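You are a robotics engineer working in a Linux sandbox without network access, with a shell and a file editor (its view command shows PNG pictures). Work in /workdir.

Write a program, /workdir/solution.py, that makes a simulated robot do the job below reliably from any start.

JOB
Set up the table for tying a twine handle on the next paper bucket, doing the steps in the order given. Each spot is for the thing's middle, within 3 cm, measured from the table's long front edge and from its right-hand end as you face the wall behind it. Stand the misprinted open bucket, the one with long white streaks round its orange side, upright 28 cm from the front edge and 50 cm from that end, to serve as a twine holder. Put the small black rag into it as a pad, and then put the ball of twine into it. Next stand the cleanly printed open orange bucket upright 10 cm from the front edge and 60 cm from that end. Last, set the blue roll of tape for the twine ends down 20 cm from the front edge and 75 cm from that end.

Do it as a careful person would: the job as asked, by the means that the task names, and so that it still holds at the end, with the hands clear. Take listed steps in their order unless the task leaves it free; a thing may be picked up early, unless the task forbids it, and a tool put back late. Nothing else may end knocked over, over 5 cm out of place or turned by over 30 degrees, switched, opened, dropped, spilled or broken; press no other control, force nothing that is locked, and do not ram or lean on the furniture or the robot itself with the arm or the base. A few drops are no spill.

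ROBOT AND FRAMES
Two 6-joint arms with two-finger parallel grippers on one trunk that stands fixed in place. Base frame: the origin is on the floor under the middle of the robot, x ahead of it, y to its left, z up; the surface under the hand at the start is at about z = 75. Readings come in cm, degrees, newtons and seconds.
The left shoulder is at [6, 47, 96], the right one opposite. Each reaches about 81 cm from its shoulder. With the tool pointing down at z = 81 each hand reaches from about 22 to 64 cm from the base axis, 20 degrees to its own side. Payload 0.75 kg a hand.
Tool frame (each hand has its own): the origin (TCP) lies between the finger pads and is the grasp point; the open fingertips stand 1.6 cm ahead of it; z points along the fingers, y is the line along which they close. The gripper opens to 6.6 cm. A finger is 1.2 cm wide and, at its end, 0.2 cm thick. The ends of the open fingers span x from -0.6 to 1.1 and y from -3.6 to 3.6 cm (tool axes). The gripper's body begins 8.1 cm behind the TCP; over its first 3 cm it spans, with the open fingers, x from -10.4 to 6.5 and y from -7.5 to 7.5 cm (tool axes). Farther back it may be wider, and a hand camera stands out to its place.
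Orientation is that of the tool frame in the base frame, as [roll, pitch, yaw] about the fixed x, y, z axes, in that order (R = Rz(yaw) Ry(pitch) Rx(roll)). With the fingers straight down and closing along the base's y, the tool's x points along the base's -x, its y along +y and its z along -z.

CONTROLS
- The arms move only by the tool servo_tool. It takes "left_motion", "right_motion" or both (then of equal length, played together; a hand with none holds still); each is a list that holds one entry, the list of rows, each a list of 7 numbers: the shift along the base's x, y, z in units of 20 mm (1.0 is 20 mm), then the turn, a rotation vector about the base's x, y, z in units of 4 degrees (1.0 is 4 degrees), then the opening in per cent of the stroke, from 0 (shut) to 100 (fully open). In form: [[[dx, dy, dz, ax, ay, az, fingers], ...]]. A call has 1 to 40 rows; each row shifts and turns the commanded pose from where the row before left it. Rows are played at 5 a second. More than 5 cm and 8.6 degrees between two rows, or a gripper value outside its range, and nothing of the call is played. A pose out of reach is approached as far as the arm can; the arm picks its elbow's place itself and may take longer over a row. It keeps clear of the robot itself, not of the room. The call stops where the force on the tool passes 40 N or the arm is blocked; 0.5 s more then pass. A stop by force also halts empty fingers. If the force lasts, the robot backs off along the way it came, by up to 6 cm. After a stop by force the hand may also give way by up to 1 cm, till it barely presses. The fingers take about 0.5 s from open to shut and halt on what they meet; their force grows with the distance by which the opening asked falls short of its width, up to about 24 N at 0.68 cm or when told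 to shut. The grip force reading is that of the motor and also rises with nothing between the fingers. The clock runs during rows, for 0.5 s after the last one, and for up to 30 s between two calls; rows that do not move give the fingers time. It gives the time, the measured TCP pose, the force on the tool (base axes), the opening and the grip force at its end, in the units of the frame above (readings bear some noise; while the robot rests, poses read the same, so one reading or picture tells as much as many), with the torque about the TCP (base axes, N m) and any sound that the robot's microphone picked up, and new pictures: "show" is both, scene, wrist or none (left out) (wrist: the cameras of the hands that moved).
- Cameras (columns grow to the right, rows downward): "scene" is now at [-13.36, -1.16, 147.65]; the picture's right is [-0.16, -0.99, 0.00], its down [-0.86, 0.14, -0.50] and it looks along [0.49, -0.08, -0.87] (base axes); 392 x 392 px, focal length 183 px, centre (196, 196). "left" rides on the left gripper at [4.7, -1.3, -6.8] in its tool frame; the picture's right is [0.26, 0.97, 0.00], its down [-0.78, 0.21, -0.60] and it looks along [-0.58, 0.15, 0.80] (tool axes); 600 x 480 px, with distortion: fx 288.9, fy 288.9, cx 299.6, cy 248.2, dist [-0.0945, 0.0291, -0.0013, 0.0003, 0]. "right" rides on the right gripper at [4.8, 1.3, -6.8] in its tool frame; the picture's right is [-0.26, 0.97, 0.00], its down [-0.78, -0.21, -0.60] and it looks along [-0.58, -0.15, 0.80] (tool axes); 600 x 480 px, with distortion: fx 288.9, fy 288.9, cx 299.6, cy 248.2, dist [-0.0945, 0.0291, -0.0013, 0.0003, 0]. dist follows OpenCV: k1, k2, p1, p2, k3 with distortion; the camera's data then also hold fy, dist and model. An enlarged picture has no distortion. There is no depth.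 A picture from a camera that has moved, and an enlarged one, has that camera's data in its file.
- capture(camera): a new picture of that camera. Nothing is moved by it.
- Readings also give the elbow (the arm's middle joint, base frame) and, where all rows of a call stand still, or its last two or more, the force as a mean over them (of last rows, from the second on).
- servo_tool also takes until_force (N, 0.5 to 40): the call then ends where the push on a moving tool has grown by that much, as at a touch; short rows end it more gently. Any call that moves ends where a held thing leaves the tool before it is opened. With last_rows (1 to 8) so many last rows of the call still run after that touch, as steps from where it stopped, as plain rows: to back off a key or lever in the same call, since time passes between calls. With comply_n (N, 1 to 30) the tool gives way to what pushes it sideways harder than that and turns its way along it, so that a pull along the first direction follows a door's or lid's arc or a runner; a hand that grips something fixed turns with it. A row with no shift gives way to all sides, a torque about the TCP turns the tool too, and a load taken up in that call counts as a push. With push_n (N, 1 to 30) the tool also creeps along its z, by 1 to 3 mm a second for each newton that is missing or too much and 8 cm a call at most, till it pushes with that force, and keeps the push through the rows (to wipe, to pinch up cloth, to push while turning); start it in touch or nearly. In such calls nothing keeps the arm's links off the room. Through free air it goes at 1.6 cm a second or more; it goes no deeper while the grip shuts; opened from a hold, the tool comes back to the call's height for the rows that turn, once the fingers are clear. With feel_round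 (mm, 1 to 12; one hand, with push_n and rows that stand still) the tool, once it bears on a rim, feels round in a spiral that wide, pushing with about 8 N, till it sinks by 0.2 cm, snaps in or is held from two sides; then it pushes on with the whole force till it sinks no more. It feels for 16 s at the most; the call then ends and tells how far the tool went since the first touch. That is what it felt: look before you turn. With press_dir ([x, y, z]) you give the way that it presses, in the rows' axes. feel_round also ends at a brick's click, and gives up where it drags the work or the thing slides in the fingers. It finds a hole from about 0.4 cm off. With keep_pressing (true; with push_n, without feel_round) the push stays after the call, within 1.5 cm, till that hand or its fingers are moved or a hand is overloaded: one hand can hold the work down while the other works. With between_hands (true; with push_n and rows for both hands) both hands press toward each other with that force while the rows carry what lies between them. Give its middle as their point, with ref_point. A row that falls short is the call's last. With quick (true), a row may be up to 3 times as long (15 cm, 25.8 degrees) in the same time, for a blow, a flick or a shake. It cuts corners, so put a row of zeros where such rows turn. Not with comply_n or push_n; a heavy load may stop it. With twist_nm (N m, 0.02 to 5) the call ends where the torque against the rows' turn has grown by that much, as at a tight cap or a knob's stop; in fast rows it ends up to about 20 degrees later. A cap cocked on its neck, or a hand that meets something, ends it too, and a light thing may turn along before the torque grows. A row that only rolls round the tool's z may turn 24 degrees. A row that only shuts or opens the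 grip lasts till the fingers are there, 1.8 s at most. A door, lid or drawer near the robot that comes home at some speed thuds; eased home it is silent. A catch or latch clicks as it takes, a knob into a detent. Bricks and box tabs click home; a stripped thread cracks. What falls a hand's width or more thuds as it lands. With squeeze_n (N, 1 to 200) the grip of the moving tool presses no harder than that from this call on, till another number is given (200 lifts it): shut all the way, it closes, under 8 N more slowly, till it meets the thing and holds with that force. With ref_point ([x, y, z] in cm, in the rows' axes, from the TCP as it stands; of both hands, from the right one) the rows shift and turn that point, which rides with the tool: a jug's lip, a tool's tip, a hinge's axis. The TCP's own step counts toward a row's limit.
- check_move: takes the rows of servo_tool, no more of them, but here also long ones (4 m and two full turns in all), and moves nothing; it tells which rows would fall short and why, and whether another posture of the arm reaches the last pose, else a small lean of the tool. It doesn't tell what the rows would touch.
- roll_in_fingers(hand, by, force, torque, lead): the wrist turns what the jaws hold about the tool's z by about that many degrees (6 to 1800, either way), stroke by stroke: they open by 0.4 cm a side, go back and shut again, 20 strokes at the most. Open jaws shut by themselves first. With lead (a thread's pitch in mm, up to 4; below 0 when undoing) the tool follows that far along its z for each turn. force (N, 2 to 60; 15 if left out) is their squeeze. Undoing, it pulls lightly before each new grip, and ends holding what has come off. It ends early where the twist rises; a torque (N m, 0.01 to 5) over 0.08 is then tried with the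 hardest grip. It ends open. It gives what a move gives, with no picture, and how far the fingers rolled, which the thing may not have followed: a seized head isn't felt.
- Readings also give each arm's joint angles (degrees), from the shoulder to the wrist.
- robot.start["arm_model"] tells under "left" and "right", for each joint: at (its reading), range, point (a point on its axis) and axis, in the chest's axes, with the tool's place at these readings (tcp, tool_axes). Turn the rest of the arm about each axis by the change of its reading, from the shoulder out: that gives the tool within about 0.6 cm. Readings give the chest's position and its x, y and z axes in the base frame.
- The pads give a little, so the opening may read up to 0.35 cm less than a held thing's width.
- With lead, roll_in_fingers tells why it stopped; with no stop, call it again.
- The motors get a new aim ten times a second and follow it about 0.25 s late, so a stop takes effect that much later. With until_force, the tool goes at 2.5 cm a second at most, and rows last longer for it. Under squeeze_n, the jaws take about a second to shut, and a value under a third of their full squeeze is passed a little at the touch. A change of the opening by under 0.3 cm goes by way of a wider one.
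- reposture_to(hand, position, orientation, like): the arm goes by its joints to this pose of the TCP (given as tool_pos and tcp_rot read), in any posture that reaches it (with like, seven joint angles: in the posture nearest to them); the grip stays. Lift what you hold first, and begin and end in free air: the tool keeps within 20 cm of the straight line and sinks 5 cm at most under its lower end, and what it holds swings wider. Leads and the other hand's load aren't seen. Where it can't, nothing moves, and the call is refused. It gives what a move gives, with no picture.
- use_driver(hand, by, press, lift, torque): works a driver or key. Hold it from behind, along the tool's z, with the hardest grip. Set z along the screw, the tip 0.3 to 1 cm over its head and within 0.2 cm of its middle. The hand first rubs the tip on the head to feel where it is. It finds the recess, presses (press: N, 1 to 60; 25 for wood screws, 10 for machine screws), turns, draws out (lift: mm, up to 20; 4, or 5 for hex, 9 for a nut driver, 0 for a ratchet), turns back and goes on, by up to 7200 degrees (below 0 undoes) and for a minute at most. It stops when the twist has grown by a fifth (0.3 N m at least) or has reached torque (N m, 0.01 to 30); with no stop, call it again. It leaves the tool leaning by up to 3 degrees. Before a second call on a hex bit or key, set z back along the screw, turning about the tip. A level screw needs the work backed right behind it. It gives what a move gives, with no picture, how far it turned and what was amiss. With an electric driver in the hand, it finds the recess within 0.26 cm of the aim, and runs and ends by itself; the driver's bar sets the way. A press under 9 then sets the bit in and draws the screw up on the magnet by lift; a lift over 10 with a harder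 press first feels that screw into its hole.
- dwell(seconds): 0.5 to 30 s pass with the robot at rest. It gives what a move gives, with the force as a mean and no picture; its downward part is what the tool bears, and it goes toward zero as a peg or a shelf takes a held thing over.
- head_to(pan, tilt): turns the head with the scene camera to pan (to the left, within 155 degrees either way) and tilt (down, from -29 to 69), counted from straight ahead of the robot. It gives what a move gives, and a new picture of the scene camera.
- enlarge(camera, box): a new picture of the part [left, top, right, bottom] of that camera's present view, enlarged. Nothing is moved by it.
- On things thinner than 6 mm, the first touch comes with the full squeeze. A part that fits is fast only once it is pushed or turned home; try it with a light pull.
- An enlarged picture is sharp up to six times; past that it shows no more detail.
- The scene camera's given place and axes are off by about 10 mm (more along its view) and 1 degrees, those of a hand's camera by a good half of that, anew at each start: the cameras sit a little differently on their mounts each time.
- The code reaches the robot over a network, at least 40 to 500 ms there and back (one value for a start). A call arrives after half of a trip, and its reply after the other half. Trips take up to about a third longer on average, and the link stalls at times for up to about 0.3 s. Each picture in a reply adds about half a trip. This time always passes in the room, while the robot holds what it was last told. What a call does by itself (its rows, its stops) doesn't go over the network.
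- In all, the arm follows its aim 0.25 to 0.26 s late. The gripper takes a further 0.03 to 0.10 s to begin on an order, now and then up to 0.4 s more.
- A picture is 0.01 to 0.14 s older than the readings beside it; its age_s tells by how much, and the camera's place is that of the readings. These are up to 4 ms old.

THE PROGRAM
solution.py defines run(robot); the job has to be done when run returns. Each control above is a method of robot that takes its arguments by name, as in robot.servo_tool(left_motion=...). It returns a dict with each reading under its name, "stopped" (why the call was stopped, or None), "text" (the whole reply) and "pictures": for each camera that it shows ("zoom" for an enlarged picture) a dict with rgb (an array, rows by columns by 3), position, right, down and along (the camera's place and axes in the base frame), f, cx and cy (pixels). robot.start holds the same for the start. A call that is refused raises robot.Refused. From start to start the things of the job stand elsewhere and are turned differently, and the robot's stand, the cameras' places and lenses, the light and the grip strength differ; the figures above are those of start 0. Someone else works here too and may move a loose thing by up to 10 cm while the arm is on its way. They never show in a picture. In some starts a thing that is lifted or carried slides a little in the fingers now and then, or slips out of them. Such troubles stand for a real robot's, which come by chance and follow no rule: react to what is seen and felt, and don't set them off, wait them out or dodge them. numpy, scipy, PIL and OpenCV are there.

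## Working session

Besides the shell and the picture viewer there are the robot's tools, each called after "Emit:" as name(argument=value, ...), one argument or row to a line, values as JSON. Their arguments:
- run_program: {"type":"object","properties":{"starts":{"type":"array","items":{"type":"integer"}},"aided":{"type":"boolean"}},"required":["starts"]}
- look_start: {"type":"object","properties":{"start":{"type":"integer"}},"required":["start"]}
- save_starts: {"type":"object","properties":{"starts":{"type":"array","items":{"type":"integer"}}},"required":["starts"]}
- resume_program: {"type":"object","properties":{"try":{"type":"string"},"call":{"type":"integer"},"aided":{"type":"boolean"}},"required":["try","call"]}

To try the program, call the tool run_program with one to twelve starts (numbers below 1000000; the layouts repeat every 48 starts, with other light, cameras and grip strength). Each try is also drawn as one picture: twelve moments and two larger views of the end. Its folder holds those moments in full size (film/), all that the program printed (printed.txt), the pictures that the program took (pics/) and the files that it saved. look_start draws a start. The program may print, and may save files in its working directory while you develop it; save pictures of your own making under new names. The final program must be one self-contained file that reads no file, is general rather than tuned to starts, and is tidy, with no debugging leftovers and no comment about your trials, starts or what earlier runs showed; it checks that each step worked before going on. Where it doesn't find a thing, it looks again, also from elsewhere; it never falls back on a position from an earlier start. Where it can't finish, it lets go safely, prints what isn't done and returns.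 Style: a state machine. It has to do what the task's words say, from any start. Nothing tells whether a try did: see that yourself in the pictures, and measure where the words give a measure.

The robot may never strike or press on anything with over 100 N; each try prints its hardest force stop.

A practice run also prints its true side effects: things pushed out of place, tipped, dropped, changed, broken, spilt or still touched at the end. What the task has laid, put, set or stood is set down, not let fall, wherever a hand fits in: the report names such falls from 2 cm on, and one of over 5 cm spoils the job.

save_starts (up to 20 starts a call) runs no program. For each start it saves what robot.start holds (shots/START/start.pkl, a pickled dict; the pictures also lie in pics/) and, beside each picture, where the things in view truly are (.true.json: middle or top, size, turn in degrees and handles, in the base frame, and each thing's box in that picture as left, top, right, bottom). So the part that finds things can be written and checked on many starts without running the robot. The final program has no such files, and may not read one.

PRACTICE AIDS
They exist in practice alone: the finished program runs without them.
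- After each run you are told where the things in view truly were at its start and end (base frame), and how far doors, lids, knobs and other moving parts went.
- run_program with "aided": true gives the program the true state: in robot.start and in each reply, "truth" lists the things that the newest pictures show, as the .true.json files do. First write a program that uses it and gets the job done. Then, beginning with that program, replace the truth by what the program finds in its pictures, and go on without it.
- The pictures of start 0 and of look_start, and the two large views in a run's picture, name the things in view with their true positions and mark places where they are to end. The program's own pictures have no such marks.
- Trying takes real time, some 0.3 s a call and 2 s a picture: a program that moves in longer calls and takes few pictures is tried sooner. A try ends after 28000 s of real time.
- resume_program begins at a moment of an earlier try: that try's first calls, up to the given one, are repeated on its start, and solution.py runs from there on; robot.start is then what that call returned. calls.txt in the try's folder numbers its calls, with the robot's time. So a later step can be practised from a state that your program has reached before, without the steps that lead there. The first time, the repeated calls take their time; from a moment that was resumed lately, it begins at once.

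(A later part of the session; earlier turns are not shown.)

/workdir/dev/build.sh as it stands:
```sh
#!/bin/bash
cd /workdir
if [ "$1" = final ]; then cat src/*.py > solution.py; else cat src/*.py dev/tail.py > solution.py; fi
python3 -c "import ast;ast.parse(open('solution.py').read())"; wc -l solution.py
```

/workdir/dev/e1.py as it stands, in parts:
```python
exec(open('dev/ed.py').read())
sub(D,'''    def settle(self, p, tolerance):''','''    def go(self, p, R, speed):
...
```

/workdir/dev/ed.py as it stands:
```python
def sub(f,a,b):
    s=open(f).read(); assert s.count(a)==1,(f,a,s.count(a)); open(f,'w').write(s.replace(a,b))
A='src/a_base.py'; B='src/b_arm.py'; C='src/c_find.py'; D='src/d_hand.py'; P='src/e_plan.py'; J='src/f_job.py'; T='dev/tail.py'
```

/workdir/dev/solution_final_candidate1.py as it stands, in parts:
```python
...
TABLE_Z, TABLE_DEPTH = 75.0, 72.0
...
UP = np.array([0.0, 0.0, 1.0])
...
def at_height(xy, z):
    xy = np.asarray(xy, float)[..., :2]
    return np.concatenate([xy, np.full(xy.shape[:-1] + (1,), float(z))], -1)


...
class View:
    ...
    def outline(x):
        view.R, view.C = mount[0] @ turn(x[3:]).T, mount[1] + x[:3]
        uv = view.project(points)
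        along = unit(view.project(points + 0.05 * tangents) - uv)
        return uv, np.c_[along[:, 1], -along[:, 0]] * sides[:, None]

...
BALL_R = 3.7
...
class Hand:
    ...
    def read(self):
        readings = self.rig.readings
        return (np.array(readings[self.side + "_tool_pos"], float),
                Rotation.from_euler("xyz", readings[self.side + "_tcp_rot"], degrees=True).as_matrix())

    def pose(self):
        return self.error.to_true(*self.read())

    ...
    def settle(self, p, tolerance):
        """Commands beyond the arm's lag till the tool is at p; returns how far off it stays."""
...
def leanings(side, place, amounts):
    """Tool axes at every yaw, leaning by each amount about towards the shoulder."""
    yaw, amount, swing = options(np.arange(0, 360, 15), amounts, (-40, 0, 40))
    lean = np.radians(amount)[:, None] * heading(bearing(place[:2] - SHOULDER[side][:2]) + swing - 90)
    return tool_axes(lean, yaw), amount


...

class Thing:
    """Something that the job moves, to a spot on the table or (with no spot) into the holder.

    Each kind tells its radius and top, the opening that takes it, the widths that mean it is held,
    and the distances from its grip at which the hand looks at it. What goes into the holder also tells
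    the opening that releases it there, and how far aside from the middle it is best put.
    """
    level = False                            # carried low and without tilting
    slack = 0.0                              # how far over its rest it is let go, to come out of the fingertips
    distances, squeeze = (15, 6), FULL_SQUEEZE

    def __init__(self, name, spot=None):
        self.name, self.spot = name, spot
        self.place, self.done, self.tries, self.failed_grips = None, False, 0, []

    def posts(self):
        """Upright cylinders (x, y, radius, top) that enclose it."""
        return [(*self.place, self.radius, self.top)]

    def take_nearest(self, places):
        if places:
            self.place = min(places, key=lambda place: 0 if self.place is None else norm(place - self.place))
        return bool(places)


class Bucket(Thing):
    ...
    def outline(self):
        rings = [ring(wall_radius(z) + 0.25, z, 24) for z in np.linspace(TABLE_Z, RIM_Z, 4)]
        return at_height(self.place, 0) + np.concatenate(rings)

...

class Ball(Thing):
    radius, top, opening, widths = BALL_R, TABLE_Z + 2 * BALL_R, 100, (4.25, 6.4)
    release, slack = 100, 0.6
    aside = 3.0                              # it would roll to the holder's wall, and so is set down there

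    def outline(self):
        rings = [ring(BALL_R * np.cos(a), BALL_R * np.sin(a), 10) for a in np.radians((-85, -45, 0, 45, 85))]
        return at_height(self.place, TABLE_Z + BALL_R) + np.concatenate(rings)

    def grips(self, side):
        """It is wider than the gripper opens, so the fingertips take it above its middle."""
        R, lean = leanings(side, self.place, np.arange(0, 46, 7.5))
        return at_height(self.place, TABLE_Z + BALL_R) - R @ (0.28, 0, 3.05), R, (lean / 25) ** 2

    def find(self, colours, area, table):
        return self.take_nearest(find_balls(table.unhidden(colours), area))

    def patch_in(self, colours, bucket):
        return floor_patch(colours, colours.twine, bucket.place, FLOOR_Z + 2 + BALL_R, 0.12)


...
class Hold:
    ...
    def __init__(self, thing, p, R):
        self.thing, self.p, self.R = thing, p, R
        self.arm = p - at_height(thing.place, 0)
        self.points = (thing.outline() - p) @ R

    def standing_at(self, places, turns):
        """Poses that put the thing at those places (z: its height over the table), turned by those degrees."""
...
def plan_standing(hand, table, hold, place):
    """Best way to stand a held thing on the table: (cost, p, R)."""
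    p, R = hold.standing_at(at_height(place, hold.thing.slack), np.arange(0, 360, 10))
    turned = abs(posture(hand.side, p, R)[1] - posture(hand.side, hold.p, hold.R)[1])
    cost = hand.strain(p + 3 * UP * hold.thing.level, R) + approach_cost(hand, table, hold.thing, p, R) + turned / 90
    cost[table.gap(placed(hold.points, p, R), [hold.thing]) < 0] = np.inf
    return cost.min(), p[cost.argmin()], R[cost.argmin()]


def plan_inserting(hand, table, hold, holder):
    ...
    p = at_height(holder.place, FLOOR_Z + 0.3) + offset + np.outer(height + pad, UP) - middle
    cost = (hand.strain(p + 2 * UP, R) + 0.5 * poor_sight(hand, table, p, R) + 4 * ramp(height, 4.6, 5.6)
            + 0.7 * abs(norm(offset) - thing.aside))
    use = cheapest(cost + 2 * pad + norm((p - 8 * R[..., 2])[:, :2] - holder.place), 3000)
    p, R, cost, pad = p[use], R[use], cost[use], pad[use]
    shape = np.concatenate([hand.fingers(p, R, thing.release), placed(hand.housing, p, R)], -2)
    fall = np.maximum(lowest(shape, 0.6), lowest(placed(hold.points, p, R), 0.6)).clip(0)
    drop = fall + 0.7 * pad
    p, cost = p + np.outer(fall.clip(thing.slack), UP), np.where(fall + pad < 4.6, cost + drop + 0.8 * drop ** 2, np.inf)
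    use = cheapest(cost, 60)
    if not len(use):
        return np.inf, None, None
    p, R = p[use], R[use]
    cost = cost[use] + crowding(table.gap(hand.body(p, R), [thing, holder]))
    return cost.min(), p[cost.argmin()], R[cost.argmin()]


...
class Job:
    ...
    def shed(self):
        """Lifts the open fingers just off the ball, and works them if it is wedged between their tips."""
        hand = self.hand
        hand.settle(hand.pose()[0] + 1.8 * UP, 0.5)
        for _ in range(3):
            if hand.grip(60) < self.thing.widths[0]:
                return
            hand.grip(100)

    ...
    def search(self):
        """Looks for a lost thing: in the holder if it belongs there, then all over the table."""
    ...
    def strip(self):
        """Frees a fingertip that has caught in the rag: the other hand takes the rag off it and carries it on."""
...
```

```bash
cd /workdir && for d in runs/004* runs/005* runs/006* runs/007*; do echo == $d; cut -c1-220 $d/printed.txt | head -24; done
```

```text
== runs/004_start0
[{'name': 'misprinted bucket', 'centre': [29.0, -2.0, 82.2], 'size': [17.4, 17.4, 14.4], 'yaw': -90.0, 'tilt': 0, 'foot_top_z': [75.0, 89.4]}, {'name': 'work table', 'centre': [56.4, 66.4, 37.5], 'size': [239.2, 72.1, 75
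/workdir/runs/004_start0 ['.link', 'solution.py', 'printed.txt', 'pics']
1.78 times; it has an f, cx and cy of its own
{'position': array([-13.36,  -1.16, 147.65]), 'right': array([-0.1562, -0.9877,  0.    ]), 'down': array([-0.8552,  0.1353, -0.5003]), 'along': array([ 0.4942, -0.0782, -0.8658]), 'f': 326.5, 'cx': 188.9, 'cy': 233.4, 'a
{'position': array([-13.36,  -1.16, 147.65]), 'right': array([-0.1562, -0.9877,  0.    ]), 'down': array([-0.8552,  0.1353, -0.5003]), 'along': array([ 0.4942, -0.0782, -0.8658]), 'f': 898.0, 'cx': 323.4, 'cy': 274.4, 'a
taken
4 right cmd [ 30. -30. 108.] err [0.14 0.07 0.07] [ 0.   0.8 -0.2] F [11.4, 7.9, 8.1] w 6.59 0.1 j [35.0, -11.5, 0.0, 98.7, 0.4, 93.5, 35.2] None t 4.0
time_s: 4.0
left_tool_pos: [35.21, 22.65, 108.07]
left_tcp_rot: [179.6, -0.4, 179.9]
left_force: [-2.1, 2.5, -1.1]
left_wrist_torque: [-0.09, -0.02, -0.02]
left_gripper_width: 6.59
left_grasp_force: 0.1
left_joint angles: [39.8, 4.6, 0.0, 80.4, 0.0, 95.6, 39.7]
left_elbow: [12.39, 41.61, 125.4]
right_tool_pos: [30.14, -29.93, 108.07]
right_tcp_rot: [-180.0, -0.8, 179.8]
right_force: [11.4, 7.9, 8.1]
right_wrist_torque: [-0.34, 0.34, -0.03]
right_gripper_width: 6.59
right_grasp_force: 0.1
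right_joint angles: [35.0, -11.5, 0.0, 98.7, 0.4, 93.5, 35.2]
right_elbow: [5.89, -47.1, 126.6]
== runs/005_start0
[ 4.86095783 -1.46414881 -7.13405795]
  look left innov [-0.02 -0.7  -0.07] [ 0.  -3.3 -6.3] err [-0.02 -0.7  -0.07] [ 0.  -3.3 -6.3] area 1984
[ 4.62252792  1.28115056 -6.74368587]
  look right innov [-0.23 -0.11  0.15] [ 2.2  4.2 -3.9] err [-0.23 -0.11  0.15] [ 2.2  4.2 -3.9] area 2132
1 right true [ 30.06 -29.83 108.09] lag [0.05 0.17 0.07] [ 0.3  0.8 -0.1] F [11.0, 8.4, 8.1] w 6.59 0.1 None t 4.4 []
  look right innov [0.05 0.04 0.02] [ 0.3  0.3 -0.1] err [-0.46  0.43  0.02] [ 4.   3.  -4.7] area 1442
3 left true [49.64 15.83 98.48] lag [-0.26  0.12 -0.11] [-0.2  0.6  0. ] F [-17.0, 10.6, -4.3] w 6.59 0.1 None t 7.5 []
  look left innov [ 0.04  0.42 -0.01] [ 0.3 -0.8 -0. ] err [-0.14 -0.63  0.11] [ 1.4 -4.5 -6.3] area 2117
5 left true [53.45 13.44 85.92] lag [-0.05  0.41 -0.25] [-0.1  0.2  0.2] F [-21.8, 15.2, -1.5] w 6.59 0.0 None t 10.2 []
  look left innov [-0.04  0.17 -0.03] [-0.  -0.1 -0.2] err [-0.16 -0.62 -0.02] [ 0.6 -3.9 -6.7] area 1282
7 left true [53.4  13.07 86.26] lag [-0.14  0.47 -0.16] [-0.1  0.2  0.3] F [-23.9, 16.6, -2.0] w 6.59 0.0 None t 11.8 []
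8 left true [53.49 13.   86.19] lag [-0.14  0.45 -0.14] [-0.1  0.2  0.3] F [-22.8, 17.5, -2.4] w 6.59 0.0 None t 12.9 []
    ball of twine {'centre': [53.9, 12.7, 78.6], 'yaw': 126.0, 'tilt': 0, 'foot_top_z': [75.0, 82.2]}
9 left true [53.73 12.81 84.42] lag [-0.08  0.37  0.1 ] [-0.2  0.   0.3] F [4.7, -3.6, 5.0] w 6.59 0.0 None t 14.5 []
  look left innov [ 0.05  0.04 -0.03] [-0.1 -0.  -0. ] err [-0.13 -0.61 -0.05] [ 0.4 -3.9 -6.7] area 1185
    ball of twine {'centre': [53.9, 12.7, 78.6], 'yaw': 126.0, 'tilt': 0, 'foot_top_z': [75.0, 82.2]}
11 left true [53.72 12.78 82.72] lag [-0.15  0.36  0.14] [-0.2  0.   0.4] F [-3.2, 2.9, 4.0] w 6.59 0.0 None t 16.5 []
  look left innov [-0.07  0.02  0.03] [ 0.1  0.  -0. ] err [-0.21 -0.62 -0.01] [ 0.6 -3.9 -6.8] area 1001
    ball of twine {'centre': [53.9, 12.7, 78.6], 'yaw': 126.0, 'tilt': 0, 'foot_top_z': [75.0, 82.2]}
13 left true [53.74 12.75 82.01] lag [-0.27  0.36  0.26] [-0.1 -0.   0.4] F [-12.6, 9.1, 4.8] w 6.59 0.1 None t 18.4 []
  look left innov [-0.02  0.06 -0.  ] [-0.  0.  0.] err [-0.21 -0.57 -0.02] [ 0.5 -3.8 -6.8] area 949
    ball of twine {'centre': [53.9, 12.7, 78.6], 'yaw': 126.0, 'tilt': 0, 'foot_top_z': [75.0, 82.2]}
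15 left true [54.   12.68 81.72] lag [-0.19  0.33  0.68] [-0.3 -0.3  0.4] F [-19.6, 13.5, 8.5] w 6.59 0.1 None t 20.2 []
  look left innov [-0.04 -0.01  0.  ] [ 0.1 -0.1  0. ] err [-0.25 -0.61 -0.01] [ 0.6 -3.9 -6.8] area 891
== runs/006_start0
[ 4.86095783 -1.46414881 -7.13405795]
  look left innov [-0.02 -0.7  -0.07] [ 0.  -3.3 -6.3] err [-0.02 -0.7  -0.07] [ 0.  -3.3 -6.3] area 1984
[ 4.62252792  1.28115056 -6.74368587]
  look right innov [-0.23 -0.11  0.15] [ 2.2  4.2 -3.9] err [-0.23 -0.11  0.15] [ 2.2  4.2 -3.9] area 2132
1 left true [49.49 15.84 98.57] lag [-0.41  0.13 -0.02] [-0.2  0.4  0.1] F [-17.4, 9.6, -3.2] w 6.59 0.2 None t 4.0 []
  look left innov [ 0.14  0.32 -0.05] [ 0.2 -0.8 -0.1] err [-0.04 -0.72  0.07] [ 1.3 -4.5 -6.3] area 2135
== straddle 2.5 200
3 left true [52.93 13.61 87.23] lag [-0.25  0.34  0.1 ] [-0.2  0.2  0.1] F [-20.4, 13.5, -0.8] w 6.59 0.1 None t 6.4 []
4 left true [53.32 13.26 85.02] lag [-0.13  0.2   0.36] [-0.3 -0.1  0.1] F [1.3, 0.2, 5.3] w 6.59 0.0 None t 7.7 []
  look left innov [-0.01  0.25  0.01] [-0.  -0.1 -0.1] err [-0.1  -0.61  0.01] [ 0.7 -3.9 -6.8] area 1217
6 left true [53.42 13.24 82.27] lag [-0.38  0.57 -0.04] [-0.1  0.5  0.1] F [-19.8, 14.0, 3.4] w 6.59 0.0 None t 9.9 []
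7 left true [53.81 12.77 82.54] lag [-0.24  0.45 -0.18] [-0.3  0.2 -0. ] F [-21.6, 17.1, 0.4] w 6.59 0.0 None t 11.1 []
8 left true [53.8  12.76 82.53] lag [-0.13  0.32 -0.33] [-0.3  0.2 -0. ] F [6.6, -3.6, 2.6] w 6.59 0.1 None t 12.2 []
9 left true [53.68 12.79 82.4 ] lag [-0.25  0.35 -0.45] [-0.1  0.5  0. ] F [-10.2, 7.8, 1.1] w 5.05 20.3 None t 13.9 []
    ball of twine {'centre': [53.7, 12.7, 78.7], 'yaw': 126.0, 'tilt': 0, 'foot_top_z': [75.1, 82.3]}
10 left true [53.24 13.08 83.85] lag [-0.7   0.62 -2.97] [1.3 2.6 0. ] F [4.1, -1.8, -8.4] w 5.05 20.5 None t 18.0 []
    ball of twine {'centre': [53.2, 13.1, 80.1], 'yaw': 126.0, 'tilt': 3, 'foot_top_z': [76.3, 83.9]}
11 left true [53.75 12.7  82.77] lag [-0.18  0.26 -0.09] [-0.2  0.3  0.2] F [4.0, -3.0, 3.3] w 5.05 20.6 None t 20.3 []
    ball of twine {'centre': [53.8, 12.6, 79.0], 'yaw': 126.0, 'tilt': 0, 'foot_top_z': [75.4, 82.7]}
12 left true [53.72 12.73 82.59] lag [-0.2   0.29 -0.27] [-0.2  0.3  0.2] F [7.4, -3.9, 3.6] w 6.56 0.0 None t 22.1 []
13 left true [53.54 12.85 86.93] lag [-0.41  0.4  -2.88] [1.1 2.5 0.1] F [3.1, -1.1, -8.2] w 6.56 0.0 None t 23.7 []
    ball of twine {'centre': [53.8, 12.6, 78.6], 'yaw': 126.0, 'tilt': 0, 'foot_top_z': [75.0, 82.2]}
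== straddle 2.1 200
14 left true [52.58 13.54 84.8 ] lag [-0.49  0.36 -2.3 ] [0.9 2.  0.4] F [25.2, -17.5, -2.3] w 6.56 0.0 None t 25.1 []
== runs/006_start1
[ 4.76184712 -1.64346608 -6.45094236]
  look left innov [0.02 0.22 0.17] [-0.6  2.1 -0.2] err [0.02 0.22 0.17] [-0.6  2.1 -0.2] area 1552
[ 4.43132101  0.91661767 -6.20453202]
  look right innov [ 0.58 -1.06 -0.13] [-3.2  2.5  3.5] err [ 0.58 -1.06 -0.13] [-3.2  2.5  3.5] area 2330
1 left true [49.01 15.49 98.55] lag [-0.69  0.2  -0.06] [-0.3  1.   0. ] F [-16.8, 11.8, -4.2] w 6.61 0.0 None t 3.8 []
  look left innov [-0.04  0.05 -0.01] [-0.1  0.2 -0.2] err [0.08 0.39 0.07] [-0.9  1.8  0. ] area 2192
3 left true [49.11 15.5  98.62] lag [-0.55  0.16  0.02] [-0.3  0.7 -0.3] F [-9.9, 6.0, -1.0] w 4.0 0.1 None t 6.4 []
4 left true [54.38 14.56 87.57] lag [-0.56  0.25 -0.21] [-0.6  0.7 -0.2] F [-25.1, 16.7, -2.1] w 4.0 0.0 None t 8.5 []
  look left innov [-0.02 -0.13 -0.02] [ 0.   0.1 -0.1] err [0.08 0.28 0.1 ] [-1.   1.8  0. ] area 1040
6 left true [54.88 14.34 85.85] lag [-0.62  0.27 -0.13] [-0.3  1.1 -0.2] F [-24.3, 15.6, 1.0] w 4.0 0.0 None t 10.8 []
  look left innov [-0.03  0.01  0.12] [-0.1  0.1  0. ] err [0.05 0.3  0.22] [-1.   1.9  0.1] area 941
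    ball of twine {'centre': [53.7, 12.3, 78.6], 'yaw': -124.0, 'tilt': 0, 'foot_top_z': [75.0, 82.2]}
8 left true [55.31 14.09 84.95] lag [-0.25  0.03  0.35] [-0.8  0.3 -0.2] F [3.7, -3.1, 5.1] w 4.0 0.0 None t 13.1 []
  look left innov [-0.05  0.04  0.01] [-0.1  0.1 -0.1] err [0.02 0.35 0.2 ] [-1.1  1.9  0.1] area 818
    ball of twine {'centre': [53.7, 12.3, 78.6], 'yaw': -124.0, 'tilt': 0, 'foot_top_z': [75.0, 82.2]}
10 left true [54.81 14.49 82.82] lag [-0.4   0.21 -0.29] [-0.5  0.8 -0.2] F [12.0, -9.4, 2.6] w 4.0 0.1 None t 15.4 []
  look left innov [ 0.02 -0.1  -0.06] [ 0.1 -0.1 -0. ] err [0.06 0.24 0.13] [-0.9  1.8  0.2] area 677
    ball of twine {'centre': [53.7, 12.3, 78.5], 'yaw': -124.0, 'tilt': 0, 'foot_top_z': [74.9, 82.2]}
12 left true [54.82 14.41 82.75] lag [-0.51  0.3  -0.31] [-0.5  0.8 -0.2] F [-9.3, 5.1, 1.4] w 4.0 0.4 None t 17.4 []
  look left innov [ 0.   -0.02 -0.  ] [ 0.  -0.1  0. ] err [0.06 0.24 0.14] [-1.   1.7  0.2] area 668
    ball of twine {'centre': [53.7, 12.3, 78.5], 'yaw': -124.0, 'tilt': 0, 'foot_top_z': [74.9, 82.2]}
14 left true [54.92 14.34 82.5 ] lag [-0.53  0.32  0.03] [-0.5  0.7 -0.2] F [-15.7, 10.9, 3.1] w 4.0 0.1 None t 19.4 []
  look left innov [-0.01  0.02  0.  ] [ 0.  0. -0.] err [0.05 0.28 0.14] [-0.9  1.8  0.2] area 635
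    ball of twine {'centre': [53.7, 12.3, 78.6], 'yaw': -124.0, 'tilt': 0, 'foot_top_z': [75.0, 82.2]}
== runs/007_start0
[ 4.86095783 -1.46414881 -7.13405795]
  look left innov [-0.02 -0.7  -0.07] [ 0.  -3.3 -6.3] err [-0.02 -0.7  -0.07] [ 0.  -3.3 -6.3] area 1984
[ 4.62252792  1.28115056 -6.74368587]
  look right innov [-0.23 -0.11  0.15] [ 2.2  4.2 -3.9] err [-0.23 -0.11  0.15] [ 2.2  4.2 -3.9] area 2132
1 right true [ 35.07 -34.89 108.05] lag [0.05 0.11 0.02] [0.5 1.1 0.1] F [13.7, 5.9, 7.5] w 6.59 0.1 None t 5.3 []
3 left true [ 36.05  15.38 116.8 ] lag [-0.03  1.3  -1.2 ] [-0.3 -1.  -0.7] F [-16.4, 18.0, -18.1] w 6.59 0.2 None t 8.9 ['left hand out of reach, approached as far as the arm can: row 6 (row 6: joint 5 at its end (1 is 
  look left innov [ 0.15 -0.04 -0.11] [-0.  -0.1 -0.1] err [-0.1  -0.97 -0.16] [-0.6 -3.  -5.4] area 2338
7 left true [ 35.82  15.24 116.55] lag [-0.25  1.17 -1.43] [-1.   1.1 -0.4] F [-2.6, 2.8, -1.5] w 6.59 0.1 None t 14.0 []
  look left innov [ 0.06  0.04 -0.04] [-0.3 -0.7 -0.2] err [-0.09 -0.92 -0.18] [-1.  -3.5 -5.3] area 2338
11 left true [ 36.04  14.84 115.4 ] lag [ 0.01  0.85 -2.56] [ 1.   2.4 -1.3] F [11.0, -15.5, 10.7] w 6.59 0.0 None t 17.5 []
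  look left innov [-0.04 -0.01  0.07] [ 0.4 -0.1 -0. ] err [-0.24 -1.02  0.45] [ 2.1 -3.2 -6.5] area 2830
15 left true [ 35.95  14.77 115.48] lag [-0.05  0.81 -2.5 ] [ 1.6  0.1 -0.9] F [8.6, -13.9, 7.0] w 6.59 0.0 None t 22.7 []
  look left innov [-0.08 -0.07  0.03] [0.3 0.2 0.1] err [-0.33 -1.14  0.48] [ 2.4 -2.7 -6.4] area 2587
19 left true [ 35.68  15.24 116.51] lag [-0.4   1.16 -1.5 ] [ 1.  -0.9 -0.9] F [-16.6, 16.5, -18.6] w 6.59 0.1 None t 27.2 []
  look left innov [ 0.02  0.03 -0.01] [-0.3  0.1 -0. ] err [-0.12 -0.93 -0.14] [-1.  -2.8 -5.5] area 1303
```

```bash
cd /workdir && cat > dev/xb1.py <<'E'


def run(robot):
    def go(d, g, n=2, show='wrist', **k):
        r = robot.servo_tool(right_motion=[[[d[0] / 2 / n, d[1] / 2 / n, d[2] / 2 / n, 0, 0, 0, g]] * n + [[0, 0, 0, 0, 0, 0, g]]], show=show, **k)
        b = [t for t in r.get('truth', []) if 'ball' in t['name']]
        p = np.array(r['right_tool_pos'])
        print(d, g, r['stopped'], r['time_s'], p, 'F', r['right_force'], 'w', r['right_gripper_width'], r['right_grasp_force'], b and (b[0]['centre'], np.round(b[0]['centre'] - p, 2).tolist()))
        return r
    go((0, 0, 0), 100)
    for i in range(3):
        go((0, 0, -0.6), 100)
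    go((0, 0, 0), 0, 3)
    for i in range(6):
        if go((0, 0, 3.5), 0, 3)['right_gripper_width'] < 1: return
    go((8, 0, 0), 0, 5); go((-8, 0, 0), 0, 5)
    for i in range(3):
        if go((0, 0, -6.3), 0, 5)['right_gripper_width'] < 1: return
    go((0, 0, 0), 100, 3)
    go((0, 0, 2), 100, 3)
    go((0, 0, 2), 100, 3)
E
cat src/*.py dev/xb1.py > solution.py
```

```text
(no output)
```

Emit:
resume_program(
  try="044_start4251",
  call=101,
  aided=true,
)

```text
start 4251: the program ran to its end; ended at 208 s after 19 calls; force stops 0; side effects: none; picture: runs/048_start4251/film.png
truly, at the start (base frame, cm): misprinted bucket middle [37.9, -8.9, 82.2], turned -90.0 degrees; work table middle [61.4, 61.4, 37.5], turned -90.0 degrees; rag middle [65.3, -33.0, 76.3], its own corners [[63.6, -28.7, 76.4], [66.0, -38.3, 76.4], [65.5, -37.7, 75.3], [63.1, -28.0, 75.3]], 33% lying open; ball of twine middle [57.0, 9.0, 78.6], turned -90.0 degrees; blank bucket middle [37.2, 13.7, 82.2], turned -68.0 degrees; masking tape middle [57.5, 28.2, 76.2], turned -95.0 degrees; finished bucket middle [42.0, 47.9, 96.1], turned 60.0 degrees; finished bucket middle [42.0, 47.9, 95.2], turned 50.0 degrees; finished bucket middle [42.0, 47.9, 94.3], turned 70.0 degrees; finished bucket middle [42.0, 47.9, 93.5], turned 40.0 degrees; twine length middle [40.1, -21.6, 75.1]; finished bucket middle [42.0, 47.9, 92.6], turned 80.0 degrees; twine length middle [33.7, -28.0, 75.1]; finished bucket middle [42.0, 47.9, 91.7], turned 60.0 degrees; twine length middle [38.2, -29.3, 76.7]; finished bucket middle [42.0, 47.9, 90.8], turned 30.0 degrees
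truly, at the end (base frame, cm): misprinted bucket middle [52.1, -8.1, 82.2], turned -116.0 degrees; work table middle [61.4, 61.4, 37.5], turned -90.0 degrees; ball of twine middle [30.8, -6.5, 78.6], turned -81.0 degrees; blank bucket middle [37.2, 13.7, 82.2], turned -68.0 degrees; masking tape middle [57.5, 28.2, 76.2], turned -95.0 degrees; twine length middle [40.1, -21.6, 75.1]; twine length middle [43.3, -24.2, 75.8]; twine length middle [33.7, -28.0, 75.1]; twine length middle [43.9, -24.4, 75.8]; twine length middle [47.0, -22.2, 76.1]; twine length middle [47.4, -22.4, 76.0]; twine length middle [43.3, -26.6, 76.8]; twine length middle [38.2, -29.3, 76.7]; twine length middle [42.2, -27.3, 75.7]; twine length middle [38.3, -29.5, 76.6]; twine length middle [42.6, -27.3, 75.7]
(0, 0, 0) 100 None 179.7 [31.27 -5.7  81.7 ] F [3.4, 5.1, 7.1] w 6.59 0.7 ([31.2, -5.8, 78.6], [-0.07, -0.1, -3.1])
(0, 0, -0.6) 100 None 180.9 [31.27 -5.67 81.55] F [0.4, 2.8, 10.5] w 6.59 0.7 ([31.2, -5.7, 78.6], [-0.07, -0.03, -2.95])
(0, 0, -0.6) 100 None 182.1 [31.33 -5.58 81.12] F [1.1, 2.0, 13.2] w 6.59 1.1 ([31.2, -5.6, 78.6], [-0.13, -0.02, -2.52])
(0, 0, -0.6) 100 None 183.3 [31.36 -5.55 80.72] F [1.0, 2.1, 13.0] w 6.59 1.3 ([31.2, -5.6, 78.6], [-0.16, -0.05, -2.12])
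(0, 0, 0) 0 None 184.7 [31.38 -5.68 80.56] F [-3.7, -7.2, 11.5] w 5.54 27.4 ([31.2, -5.4, 78.6], [-0.18, 0.28, -1.96])
(0, 0, 3.5) 0 None 186.1 [30.71 -6.72 80.83] F [0.9, 0.1, -11.2] w 5.54 27.0 ([30.4, -6.6, 78.9], [-0.31, 0.12, -1.93])
(0, 0, 3.5) 0 None 187.5 [30.78 -6.65 84.34] F [-0.1, -1.0, -11.2] w 5.54 27.3 ([30.4, -6.4, 82.4], [-0.38, 0.25, -1.94])
(0, 0, 3.5) 0 None 188.9 [30.94 -6.32 87.79] F [-0.3, -0.1, -11.0] w 5.54 27.6 ([30.5, -6.1, 85.8], [-0.44, 0.22, -1.99])
(0, 0, 3.5) 0 None 190.8 [30.92 -6.24 91.39] F [1.0, -0.4, -10.5] w 5.54 27.2 ([30.5, -6.0, 89.4], [-0.42, 0.24, -1.99])
(0, 0, 3.5) 0 None 192.2 [31.12 -6.09 94.73] F [0.2, 0.2, -10.4] w 5.54 27.3 ([30.6, -5.9, 92.7], [-0.52, 0.19, -2.03])
(0, 0, 3.5) 0 None 193.7 [31.17 -5.83 98.32] F [1.2, -0.7, -10.0] w 5.54 27.2 ([30.7, -5.6, 96.4], [-0.47, 0.23, -1.92])
(8, 0, 0) 0 None 195.4 [ 39.19  -5.69 100.25] F [-15.3, -19.4, -8.6] w 5.54 27.3 ([38.8, -5.4, 98.3], [-0.39, 0.29, -1.95])
(-8, 0, 0) 0 None 197.8 [31.4  -5.6  98.78] F [11.6, 20.0, 2.7] w 5.4 28.7 ([30.9, -5.3, 96.3], [-0.5, 0.3, -2.48])
(0, 0, -6.3) 0 None 199.6 [31.28 -5.78 93.98] F [4.8, 6.3, 4.1] w 5.4 28.8 ([30.9, -5.5, 91.5], [-0.38, 0.28, -2.48])
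(0, 0, -6.3) 0 None 201.4 [31.27 -5.81 88.2 ] F [1.6, 1.4, 5.1] w 5.4 28.7 ([30.9, -5.5, 85.7], [-0.37, 0.31, -2.5])
(0, 0, -6.3) 0 None 203.2 [31.1  -5.81 81.91] F [1.0, 0.8, 5.6] w 5.4 28.9 ([30.8, -5.5, 79.4], [-0.3, 0.31, -2.51])
(0, 0, 0) 100 None 204.8 [30.98 -5.75 81.8 ] F [-2.7, -3.0, 5.5] w 6.59 0.0 ([30.7, -5.6, 78.6], [-0.28, 0.15, -3.2])
(0, 0, 2) 100 None 206.2 [30.62 -6.43 81.91] F [0.2, 2.1, -8.0] w 6.59 0.1 ([30.8, -6.4, 78.6], [0.18, 0.03, -3.31])
(0, 0, 2) 100 None 207.6 [30.7  -6.6  83.78] F [0.0, 0.3, -9.1] w 6.59 0.2 ([30.8, -6.5, 78.6], [0.1, 0.1, -5.18])
```

```bash
cd /workdir && cat > dev/xb1.py <<'E'


def run(robot):
    def go(d, g, n=2, show='wrist', rest=1, **k):
        r = robot.servo_tool(right_motion=[[[d[0] / 2 / n, d[1] / 2 / n, d[2] / 2 / n, 0, 0, 0, g]] * n + [[0, 0, 0, 0, 0, 0, g]] * rest], show=show, **k)
        b = [t for t in r.get('truth', []) if 'ball' in t['name']]
        p = np.array(r['right_tool_pos'])
        go.rel = b[0]['centre'] - p; go.b = np.array(b[0]['centre']); go.p = p
        print(np.round(d, 1), g, r['stopped'] or '', 'z', p[2], 'Fz', r['right_force'][2], 'w', r['right_gripper_width'], r['right_grasp_force'], 'bz', b[0]['centre'][2], np.round(go.rel, 2).tolist())
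        return r
    go((0, 0, 0), 100)
    for depth in (2.2, 1.7, 1.1):
        print('==', depth)
        for i in range(6):
            if -go.rel[2] < depth + 0.12: break
            go((0, 0, max(go.rel[2] + depth, -1.2) if i < 5 else 0), 100)
        go((0, 0, 0), 0, 3)
        go((0, 0, 4.6), 0, 3)
        go((0, 0, 0), 100, 3)
        for i in range(4):
            if go.b[2] < 78.75: break
            if i == 0: go((0, 0, 0), 100, 10); continue
            go((0, 0, 0), 60, 3); go((0, 0, 0), 100, 3)
        if go.b[2] > 78.75: return
        go((0, 0, 3), 100)
        go((go.rel[0], go.rel[1] - 0.3, -2), 100)
        go((go.rel[0] + 0.1, go.rel[1], go.rel[2] + 3.3), 100)
E
cat src/*.py dev/xb1.py > solution.py
```

```text
(no output)
```

Emit:
resume_program(
  try="044_start4251",
  call=101,
  aided=true,
)

```text
start 4251: the program ran to its end; ended at 218 s after 30 calls; force stops 0; side effects: ball is still touched; picture: runs/049_start4251/film.png
truly, at the start (base frame, cm): misprinted bucket middle [37.9, -8.9, 82.2], turned -90.0 degrees; work table middle [61.4, 61.4, 37.5], turned -90.0 degrees; rag middle [65.3, -33.0, 76.3], its own corners [[63.6, -28.7, 76.4], [66.0, -38.3, 76.4], [65.5, -37.7, 75.3], [63.1, -28.0, 75.3]], 33% lying open; ball of twine middle [57.0, 9.0, 78.6], turned -90.0 degrees; blank bucket middle [37.2, 13.7, 82.2], turned -68.0 degrees; masking tape middle [57.5, 28.2, 76.2], turned -95.0 degrees; finished bucket middle [42.0, 47.9, 96.1], turned 60.0 degrees; finished bucket middle [42.0, 47.9, 95.2], turned 50.0 degrees; finished bucket middle [42.0, 47.9, 94.3], turned 70.0 degrees; finished bucket middle [42.0, 47.9, 93.5], turned 40.0 degrees; twine length middle [40.1, -21.6, 75.1]; finished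 bucket middle [42.0, 47.9, 92.6], turned 80.0 degrees; twine length middle [33.7, -28.0, 75.1]; finished bucket middle [42.0, 47.9, 91.7], turned 60.0 degrees; twine length middle [38.2, -29.3, 76.7]; finished bucket middle [42.0, 47.9, 90.8], turned 30.0 degrees
truly, at the end (base frame, cm): misprinted bucket middle [52.1, -8.1, 82.2], turned -116.0 degrees; work table middle [61.4, 61.4, 37.5], turned -90.0 degrees; rag middle [53.6, -9.6, 77.3], its own corners [[49.3, -6.9, 77.1], [56.0, -13.9, 78.5], [57.5, -12.2, 76.8], [49.8, -7.6, 76.1]], 35% lying open; ball of twine middle [27.8, -7.9, 80.3], turned -85.0 degrees; blank bucket middle [37.2, 13.7, 82.2], turned -68.0 degrees; masking tape middle [57.5, 28.2, 76.2], turned -95.0 degrees; twine length middle [40.1, -21.6, 75.1]; twine length middle [33.7, -28.0, 75.1]; twine length middle [43.3, -24.2, 75.8]; twine length middle [43.9, -24.4, 75.8]; twine length middle [38.2, -29.3, 76.7]; twine length middle [47.0, -22.2, 76.1]; twine length middle [38.3, -29.5, 76.6]; twine length middle [38.4, -29.6, 76.5]; twine length middle [38.3, -29.6, 76.4]; twine length middle [43.3, -26.6, 76.8]
[0 0 0] 100  z 81.7 Fz 7.1 w 6.59 0.7 bz 78.6 [-0.07, -0.1, -3.1]
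== 2.2
[ 0.   0.  -0.9] 100  z 81.44 Fz 12.3 w 6.59 0.8 bz 78.6 [-0.11, -0.09, -2.84]
[ 0.   0.  -0.6] 100  z 80.88 Fz 12.2 w 6.59 1.1 bz 78.6 [-0.16, -0.07, -2.28]
[0 0 0] 0  z 80.7 Fz 13.9 w 5.51 27.6 bz 78.6 [-0.17, 0.27, -2.1]
[0.  0.  4.6] 0  z 82.14 Fz -10.1 w 5.51 27.4 bz 80.1 [-0.39, 0.17, -2.04]
[0 0 0] 100  z 82.4 Fz -8.3 w 6.59 0.1 bz 78.6 [-0.41, -0.1, -3.8]
[0 0 3] 100  z 85.27 Fz -9.7 w 6.59 0.0 bz 78.6 [-0.65, -0.07, -6.67]
[-0.7 -0.4 -2. ] 100  z 84.2 Fz -2.1 w 6.59 0.0 bz 78.6 [-0.35, 0.13, -5.6]
[-0.3  0.1 -2.3] 100  z 83.48 Fz 5.9 w 6.59 0.2 bz 78.6 [-0.12, -0.38, -4.88]
== 1.7
[ 0.   0.  -1.2] 100  z 82.34 Fz 8.3 w 6.59 0.0 bz 78.6 [-0.17, -0.4, -3.74]
[ 0.   0.  -1.2] 100  z 81.59 Fz 12.7 w 6.59 0.5 bz 78.6 [-0.24, -0.09, -2.99]
[ 0.   0.  -1.2] 100  z 80.62 Fz 13.8 w 6.59 0.4 bz 78.6 [-0.17, -0.04, -2.02]
[ 0.   0.  -0.3] 100  z 80.22 Fz 14.3 w 6.59 0.7 bz 78.6 [-0.16, -0.03, -1.62]
[0 0 0] 0  z 80.02 Fz 14.7 w 5.59 29.1 bz 78.6 [-0.28, 0.25, -1.42]
[0.  0.  4.6] 0  z 81.65 Fz -10.6 w 5.56 28.2 bz 80.3 [-0.38, 0.16, -1.35]
[0 0 0] 100  z 82.01 Fz -8.1 w 6.59 0.0 bz 78.6 [-0.55, -0.18, -3.41]
[0 0 3] 100  z 84.72 Fz -10.3 w 6.59 0.0 bz 78.6 [-0.59, -0.24, -6.12]
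[-0.6 -0.5 -2. ] 100  z 83.49 Fz -3.4 w 6.59 0.0 bz 78.6 [-0.15, 0.13, -4.89]
[-0.1  0.1 -1.6] 100  z 83.36 Fz 4.0 w 6.59 0.1 bz 78.6 [-0.21, -0.31, -4.76]
== 1.1
[ 0.   0.  -1.2] 100  z 82.26 Fz 7.6 w 6.59 0.0 bz 78.6 [-0.26, -0.36, -3.66]
[ 0.   0.  -1.2] 100  z 81.61 Fz 12.9 w 6.59 0.1 bz 78.6 [-0.39, -0.16, -3.01]
[ 0.   0.  -1.2] 100  z 80.61 Fz 12.7 w 6.59 0.2 bz 78.6 [-0.35, -0.11, -2.01]
[ 0.   0.  -0.9] 100  z 79.83 Fz 14.9 w 6.62 0.0 bz 78.6 [-0.36, -0.1, -1.23]
[ 0.   0.  -0.1] 100  z 79.48 Fz 11.9 w 6.59 0.2 bz 78.6 [-0.28, -0.15, -0.88]
[0 0 0] 0  z 79.39 Fz 16.4 w 5.62 28.3 bz 78.6 [-0.39, 0.05, -0.79]
[0.  0.  4.6] 0  z 81.19 Fz -11.2 w 5.59 28.1 bz 80.4 [-0.43, 0.07, -0.79]
[0 0 0] 100  z 81.39 Fz -9.5 w 6.59 0.1 bz 78.7 [-0.63, -0.31, -2.69]
[0 0 3] 100  z 84.05 Fz -11.7 w 6.59 0.1 bz 81.3 [-0.63, -0.27, -2.75]
[-0.6 -0.6 -2. ] 100  z 83.17 Fz -2.8 w 6.59 0.3 bz 80.4 [-0.57, -0.19, -2.77]
[-0.5 -0.2  0.5] 100  z 82.99 Fz -7.9 w 6.59 0.6 bz 80.3 [-0.56, -0.22, -2.69]
```

```bash
cd /workdir && cat dev/mc.py | head -70; python - <<'E'
import glob,re,numpy as np
# ball: in-hand depth and width over each carry, release height and final height
for d in sorted(glob.glob('runs/03[79]_*')+glob.glob('runs/04[035]_*')):
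    try: L=open(d+'/dev.txt').read().split('\n')
    except: continue
    on=False; out=[]; seq=[]
    for l in L:
        m=re.search(r'STATE (\w+) (\w+)',l)
        if m:
            if m[1]=='take': on=m[2]=='ball'; seq=[]
            if m[1]=='check' and m[2]=='ball' and seq:
                z=re.search(r"centre': \[(.*?)\]",l)[1].split(',')[2]
                s=np.array(seq); out.append(f"d{s[0,1]:.1f}>{s[-1,1]:.1f} w{s[0,0]:.2f}>{s[-1,0]:.2f} ln{s[-1,3]:.0f} z{s[-1,2]:.1f}>{z.strip()}"); seq=[]; on=False
        m=re.search(r'ln(\d+).* w([\d.]+) t[\d.]+ HELD\[(.*?)\] z([\d.]+)',l)
        if on and m and float(m[2])>1: seq.append((float(m[2]),float(m[3].split()[2]),float(m[4]),float(m[1])))
    print(d[5:].replace('_start',' '),' | '.join(out))
E
```

```text
# usage: mc.py seed seconds  k:m ...   (step k, thing m moved by the worker)
exec(open('/workdir/dev/lib.py').read())
seed=int(sys.argv[1]); rng=np.random.default_rng(seed); T0=time.time(); kinds=[tuple(map(int,a.split(':'))) for a in sys.argv[3:]]
J={}
while time.time()-T0<float(sys.argv[2]):
    i=int(rng.choice([0,9,13,2,23,4,7,3,8,16,12,25,29,20,27,31])); k,m=kinds[rng.integers(len(kinds))]
    try:
        if i not in J: j=fake_job(i); J[i]=j,[t.place.copy() for t in j.table.things]
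    except FileNotFoundError: continue
    j,P=J[i]; t=j.table
    for n,th in enumerate(t.things): th.place=P[n].copy() if n>=k else t.goal(th); th.done=n<k
    g=table_grid((-6,6),(-6,6),CELL).reshape(-1,3); a=heading(rng.uniform(-60,40)); j.holder.covered=g[(abs(g@a)<5.5)&(abs(np.cross(g,a)[:,2])<3.2)][:,:2] if k==2 else np.zeros((0,2))
    th=t.things[m]
    for _ in range(200):
        d=rng.uniform(4.5,10)*heading(rng.uniform(0,360))[:2]; th.place=P[m]+d
        near=os.environ.get('NEAR') and t.gap(th.outline(),[th])>float(os.environ['NEAR'])
        if not near and t.gap(th.outline(),[th])>0.3 and th.place[0]>t.corner[0]+th.radius and norm(t.heap-th.place).min()>th.radius: break
    else: continue
    t0=time.time(); tag=f'{k}:{m} {th.name[:5]} L{i} {d.round(0)} {th.place.round(0)}'
    try:
        x,n,h,place=plan_step(j.hands,t); c=plan_move(h,t,x,place)[0]; direct=place is None or x.spot is not None and norm(place-t.goal(x))<.1
        print(tag,h.side[0],f'{c:.1f}','CLEAR '+x.name[:5]+str((place-x.place).round(0)) if x is not t.step() else 'direct' if direct else 'relay',f'{time.time()-t0:.0f}s',flush=True)
    except Setback: print(tag,'FAIL',f'{time.time()-t0:.0f}s',flush=True)
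037 60 d3.1>3.0 w5.40>5.38 ln27 z82.3>80.0
037 71 d3.2>3.5 w5.27>5.27 ln21 z81.0>80.2
037 72 d3.1>3.3 w5.25>5.22 ln21 z80.9>80.1
037 74 d3.0>3.5 w5.38>4.96 ln24 z80.7>80.3
037 75 d3.1>3.1 w5.61>5.49 ln22 z78.9>78.6 | d3.0>3.5 w5.74>5.05 ln24 z81.4>80.6
037 76 d3.0>3.2 w5.37>5.18 ln21 z80.7>80.1
037 77 d2.9>3.0 w5.24>5.18 ln14 z78.9>78.6 | d3.1>3.9 w5.26>4.98 ln22 z81.0>79.9
037 78 d3.1>3.6 w5.35>5.21 ln24 z80.6>80.0
037 79 d3.3>3.2 w5.23>5.23 ln15 z79.1>78.6 | d2.9>2.9 w5.47>5.33 ln14 z81.0>79.8
039 1009 d2.9>3.4 w5.42>5.42 ln26 z83.0>79.9
039 1058 d2.9>3.0 w5.45>5.43 ln22 z81.1>80.3
039 1108 
039 1157 d3.0>2.8 w5.55>5.45 ln24 z81.1>80.4
039 1206 d2.8>2.7 w5.38>5.38 ln29 z79.1>78.6 | d3.1>3.2 w5.35>5.31 ln21 z81.7>80.7
039 1256 d3.0>3.2 w5.38>5.33 ln21 z78.7>78.6 | d2.9>3.5 w5.29>4.96 ln15 z78.8>78.6 | d3.2>3.5 w5.21>4.98 ln21 z80.4>79.8
039 1305 d3.2>3.3 w5.22>5.22 ln13 z78.9>78.6 | d3.1>3.1 w5.22>5.22 ln21 z81.1>80.1
039 1354 d3.1>3.7 w5.28>4.93 ln6 z78.7>78.6 | d3.2>3.4 w5.21>5.05 ln24 z81.7>81.1
039 1404 d3.0>2.5 w5.62>5.50 ln28 z82.5>79.9
039 147 d3.2>3.3 w5.24>5.20 ln30 z78.9>78.6 | d3.1>3.9 w5.29>4.76 ln21 z80.4>80.0
040 1108 d3.4>3.4 w5.26>5.28 ln12 z78.9>78.6 | d3.1>3.3 w5.35>5.35 ln12 z81.3>80.0
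040 2018 d3.1>3.2 w5.38>5.36 ln24 z81.2>80.3
040 2069 d2.9>2.7 w5.33>5.26 ln21 z81.0>79.8
040 2121 d3.2>3.6 w5.16>5.00 ln13 z78.6>78.6 | d3.0>3.1 w5.28>5.24 ln24 z81.7>80.7
040 2174 d3.1>3.0 w5.57>5.42 ln7 z79.2>78.6 | d3.0>3.0 w5.69>5.54 ln24 z81.8>80.3
040 2228 d3.1>3.1 w5.38>5.35 ln6 z79.1>78.6 | d3.1>3.0 w5.41>5.39 ln24 z81.9>80.6
040 2283 d3.1>3.0 w5.35>5.32 ln22 z78.9>78.6 | d3.1>3.1 w5.28>5.25 ln21 z80.6>79.8
040 2339 d3.5>3.9 w5.49>4.94 ln23 z78.7>78.6 | d3.2>3.2 w5.43>5.41 ln15 z81.5>79.9
043 2883 d3.0>3.2 w5.36>5.36 ln29 z78.9>78.6 | d3.2>3.3 w5.26>5.24 ln22 z81.8>79.9
043 2932 d3.0>3.0 w5.45>5.42 ln14 z78.9>78.6 | d3.4>3.5 w5.16>5.16 ln12 z81.1>80.2
043 2982 d2.9>3.0 w5.61>5.55 ln28 z78.7>78.6 | d3.2>3.2 w5.46>5.37 ln21 z80.5>79.5
043 3032 d3.0>3.0 w5.32>5.28 ln22 z79.1>78.6 | d3.2>3.2 w5.21>5.21 ln22 z81.3>80.2
043 3082 d2.7>2.7 w5.44>5.44 ln6 z79.0>78.6 | d3.2>3.1 w5.38>5.26 ln24 z82.3>80.7
043 3132 d2.9>2.8 w5.25>5.18 ln25 z83.1>79.9
043 3183 d3.0>3.0 w5.34>5.31 ln7 z79.1>78.6 | d3.2>3.5 w5.22>5.02 ln24 z81.6>80.9
043 3232 d3.3>3.3 w5.36>5.36 ln29 z78.7>78.6 | d3.1>3.1 w5.22>5.24 ln21 z81.1>79.7
043 3281 d3.0>3.2 w5.28>5.25 ln7 z78.9>78.6 | d3.3>3.3 w5.21>5.18 ln24 z81.5>80.7
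043 3331 d2.9>3.0 w5.33>5.30 ln20 z79.1>78.6 | d3.0>3.0 w5.36>5.36 ln22 z81.5>80.0
043 3381 d3.1>3.6 w5.43>5.10 ln22 z80.8>80.4
043 3430 d2.7>2.8 w5.78>5.75 ln29 z78.6>78.6 | d3.1>3.2 w5.62>5.56 ln22 z81.3>80.1
045 4251 d2.8>2.9 w5.48>5.45 ln22 z78.9>78.6 | d3.2>3.2 w5.21>5.21 ln22 z80.8>80.2
```

```bash
cd /workdir && cp -r src dev/src_bak3 && grep -n "slack" src/*.py && python - <<'E'
exec(open('dev/ed.py').read())
sub(P if 'class Thing' in open(P).read() else D,"""    slack = 0.0                              # how far over its rest it is let go, to come out of the fingertips
""","""    free_at = -np.inf                        # how far ahead of the grasp point its middle is out of the open fingers
""")
F=P if 'class Ball' in open(P).read() else D
sub(F,"release, slack = 100, 0.6","release, free_at = 100, 3.55")
sub(F,'''        """It is wider than the gripper opens, so the fingertips take it above its middle."""
        R, lean = leanings(side, self.place, np.arange(0, 46, 7.5))
        return at_height(self.place, TABLE_Z + BALL_R) - R @ (0.28, 0, 3.05), R, (lean / 25) ** 2
''','''        """It is wider than the gripper opens: the fingertips are pressed over it, less far where room is short."""
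        R, lean = leanings(side, self.place, np.arange(0, 46, 7.5))
        p = [at_height(self.place, TABLE_Z + BALL_R) - R @ (0.28, 0, ahead) for ahead in (2.1, 2.9)]
        return np.concatenate(p), np.concatenate([R, R]), np.r_[(lean / 25) ** 2, (lean / 25) ** 2 + 4]
''')
sub(P,"""        self.points = (thing.outline() - p) @ R
""","""        self.points = (thing.outline() - p) @ R
        self.slack = max(thing.free_at - self.points[:, 2].mean(), 0)      # room below that it needs to come free
""")
sub(P,"hold.thing.slack","hold.slack")
sub(P,"fall.clip(thing.slack)","fall.clip(hold.slack)")
sub(J,'''        """Lifts the open fingers just off the ball, and works them if it is wedged between their tips."""
        hand = self.hand
        hand.settle(hand.pose()[0] + 1.8 * UP, 0.5)
        for _ in range(3):
''','''        """Lifts the open fingers off the ball bit by bit, and works them while it is wedged between their tips."""
        hand = self.hand
        for _ in range(4):
            hand.settle(hand.pose()[0] + 1.6 * UP, 0.5)
''')
E
dev/build.sh; cat > dev/ballsum.py <<'E'
import glob,re,sys,numpy as np
for d in sorted(glob.glob(f'/workdir/runs/{sys.argv[1]}_*')):
    L=open(d+'/dev.txt').read().split('\n')
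    on=False; out=[]; seq=[]; sheds=0
    for l in L:
        m=re.search(r'STATE (\w+) (\w+)',l)
        if m:
            if m[1]=='take': on=m[2]=='ball'; seq=[]; sheds=0; rel=None
            if m[1]=='check' and m[2]=='ball' and seq:
                z=re.search(r"centre': \[(.*?)\]",l)[1].split(',')[2]; tl=re.search(r"tilt': (\d+)",l)
                s=np.array(seq); out.append(f"x{s[0,4]:.1f} d{s[0,1]:.1f}>{s[-1,1]:.1f} w{s[0,0]:.2f}>{s[-1,0]:.2f} ln{s[0,3]:.0f}>{s[-1,3]:.0f} z{s[-1,2]:.1f}>{z.strip()} tl{tl and tl[1]} g{sheds}"); seq=[]; on=False
        if on and 'squeeze_n' in l: sheds+=1
        m=re.search(r'ln(\d+).* w([\d.]+) t[\d.]+ HELD\[(.*?)\] z([\d.]+)',l)
        if on and m and float(m[2])>1: seq.append((float(m[2]),float(m[3].split()[2]),float(m[4]),float(m[1]),float(m[3].split()[0])))
    print(d.split('start')[1],' | '.join(out))
E
nproc; for s in 1 2 3; do (timeout 200 python dev/mc.py $s 150 2:2 2:2 2:3 > /tmp/mc$s.txt 2>&1 &) ; done; sleep 185; cat /tmp/mc[123].txt | awk '{print $NF, $(NF-1)}' | awk '{print $2}' | sed 's/\[.*//' | sort | uniq -c; grep -h "FAIL\|Error" /tmp/mc[123].txt
```

```text
src/e_plan.py:32:    slack = 0.0                              # how far over its rest it is let go, to come out of the fingertips
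src/e_plan.py:82:    release, slack = 100, 0.6
src/e_plan.py:256:    p, R = hold.standing_at(at_height(place, hold.thing.slack), np.arange(0, 360, 10))
src/e_plan.py:286:    p, cost = p + np.outer(fall.clip(thing.slack), UP), np.where(fall + pad < 4.6, cost + drop + 0.8 * drop ** 2, np.inf)
src/f_job.py:140:        """A move that may pull against the other hand; a stop by force ends it and slackens both arms."""
1783 solution.py
2
      1 11.]
      5 direct
     23 relay
```

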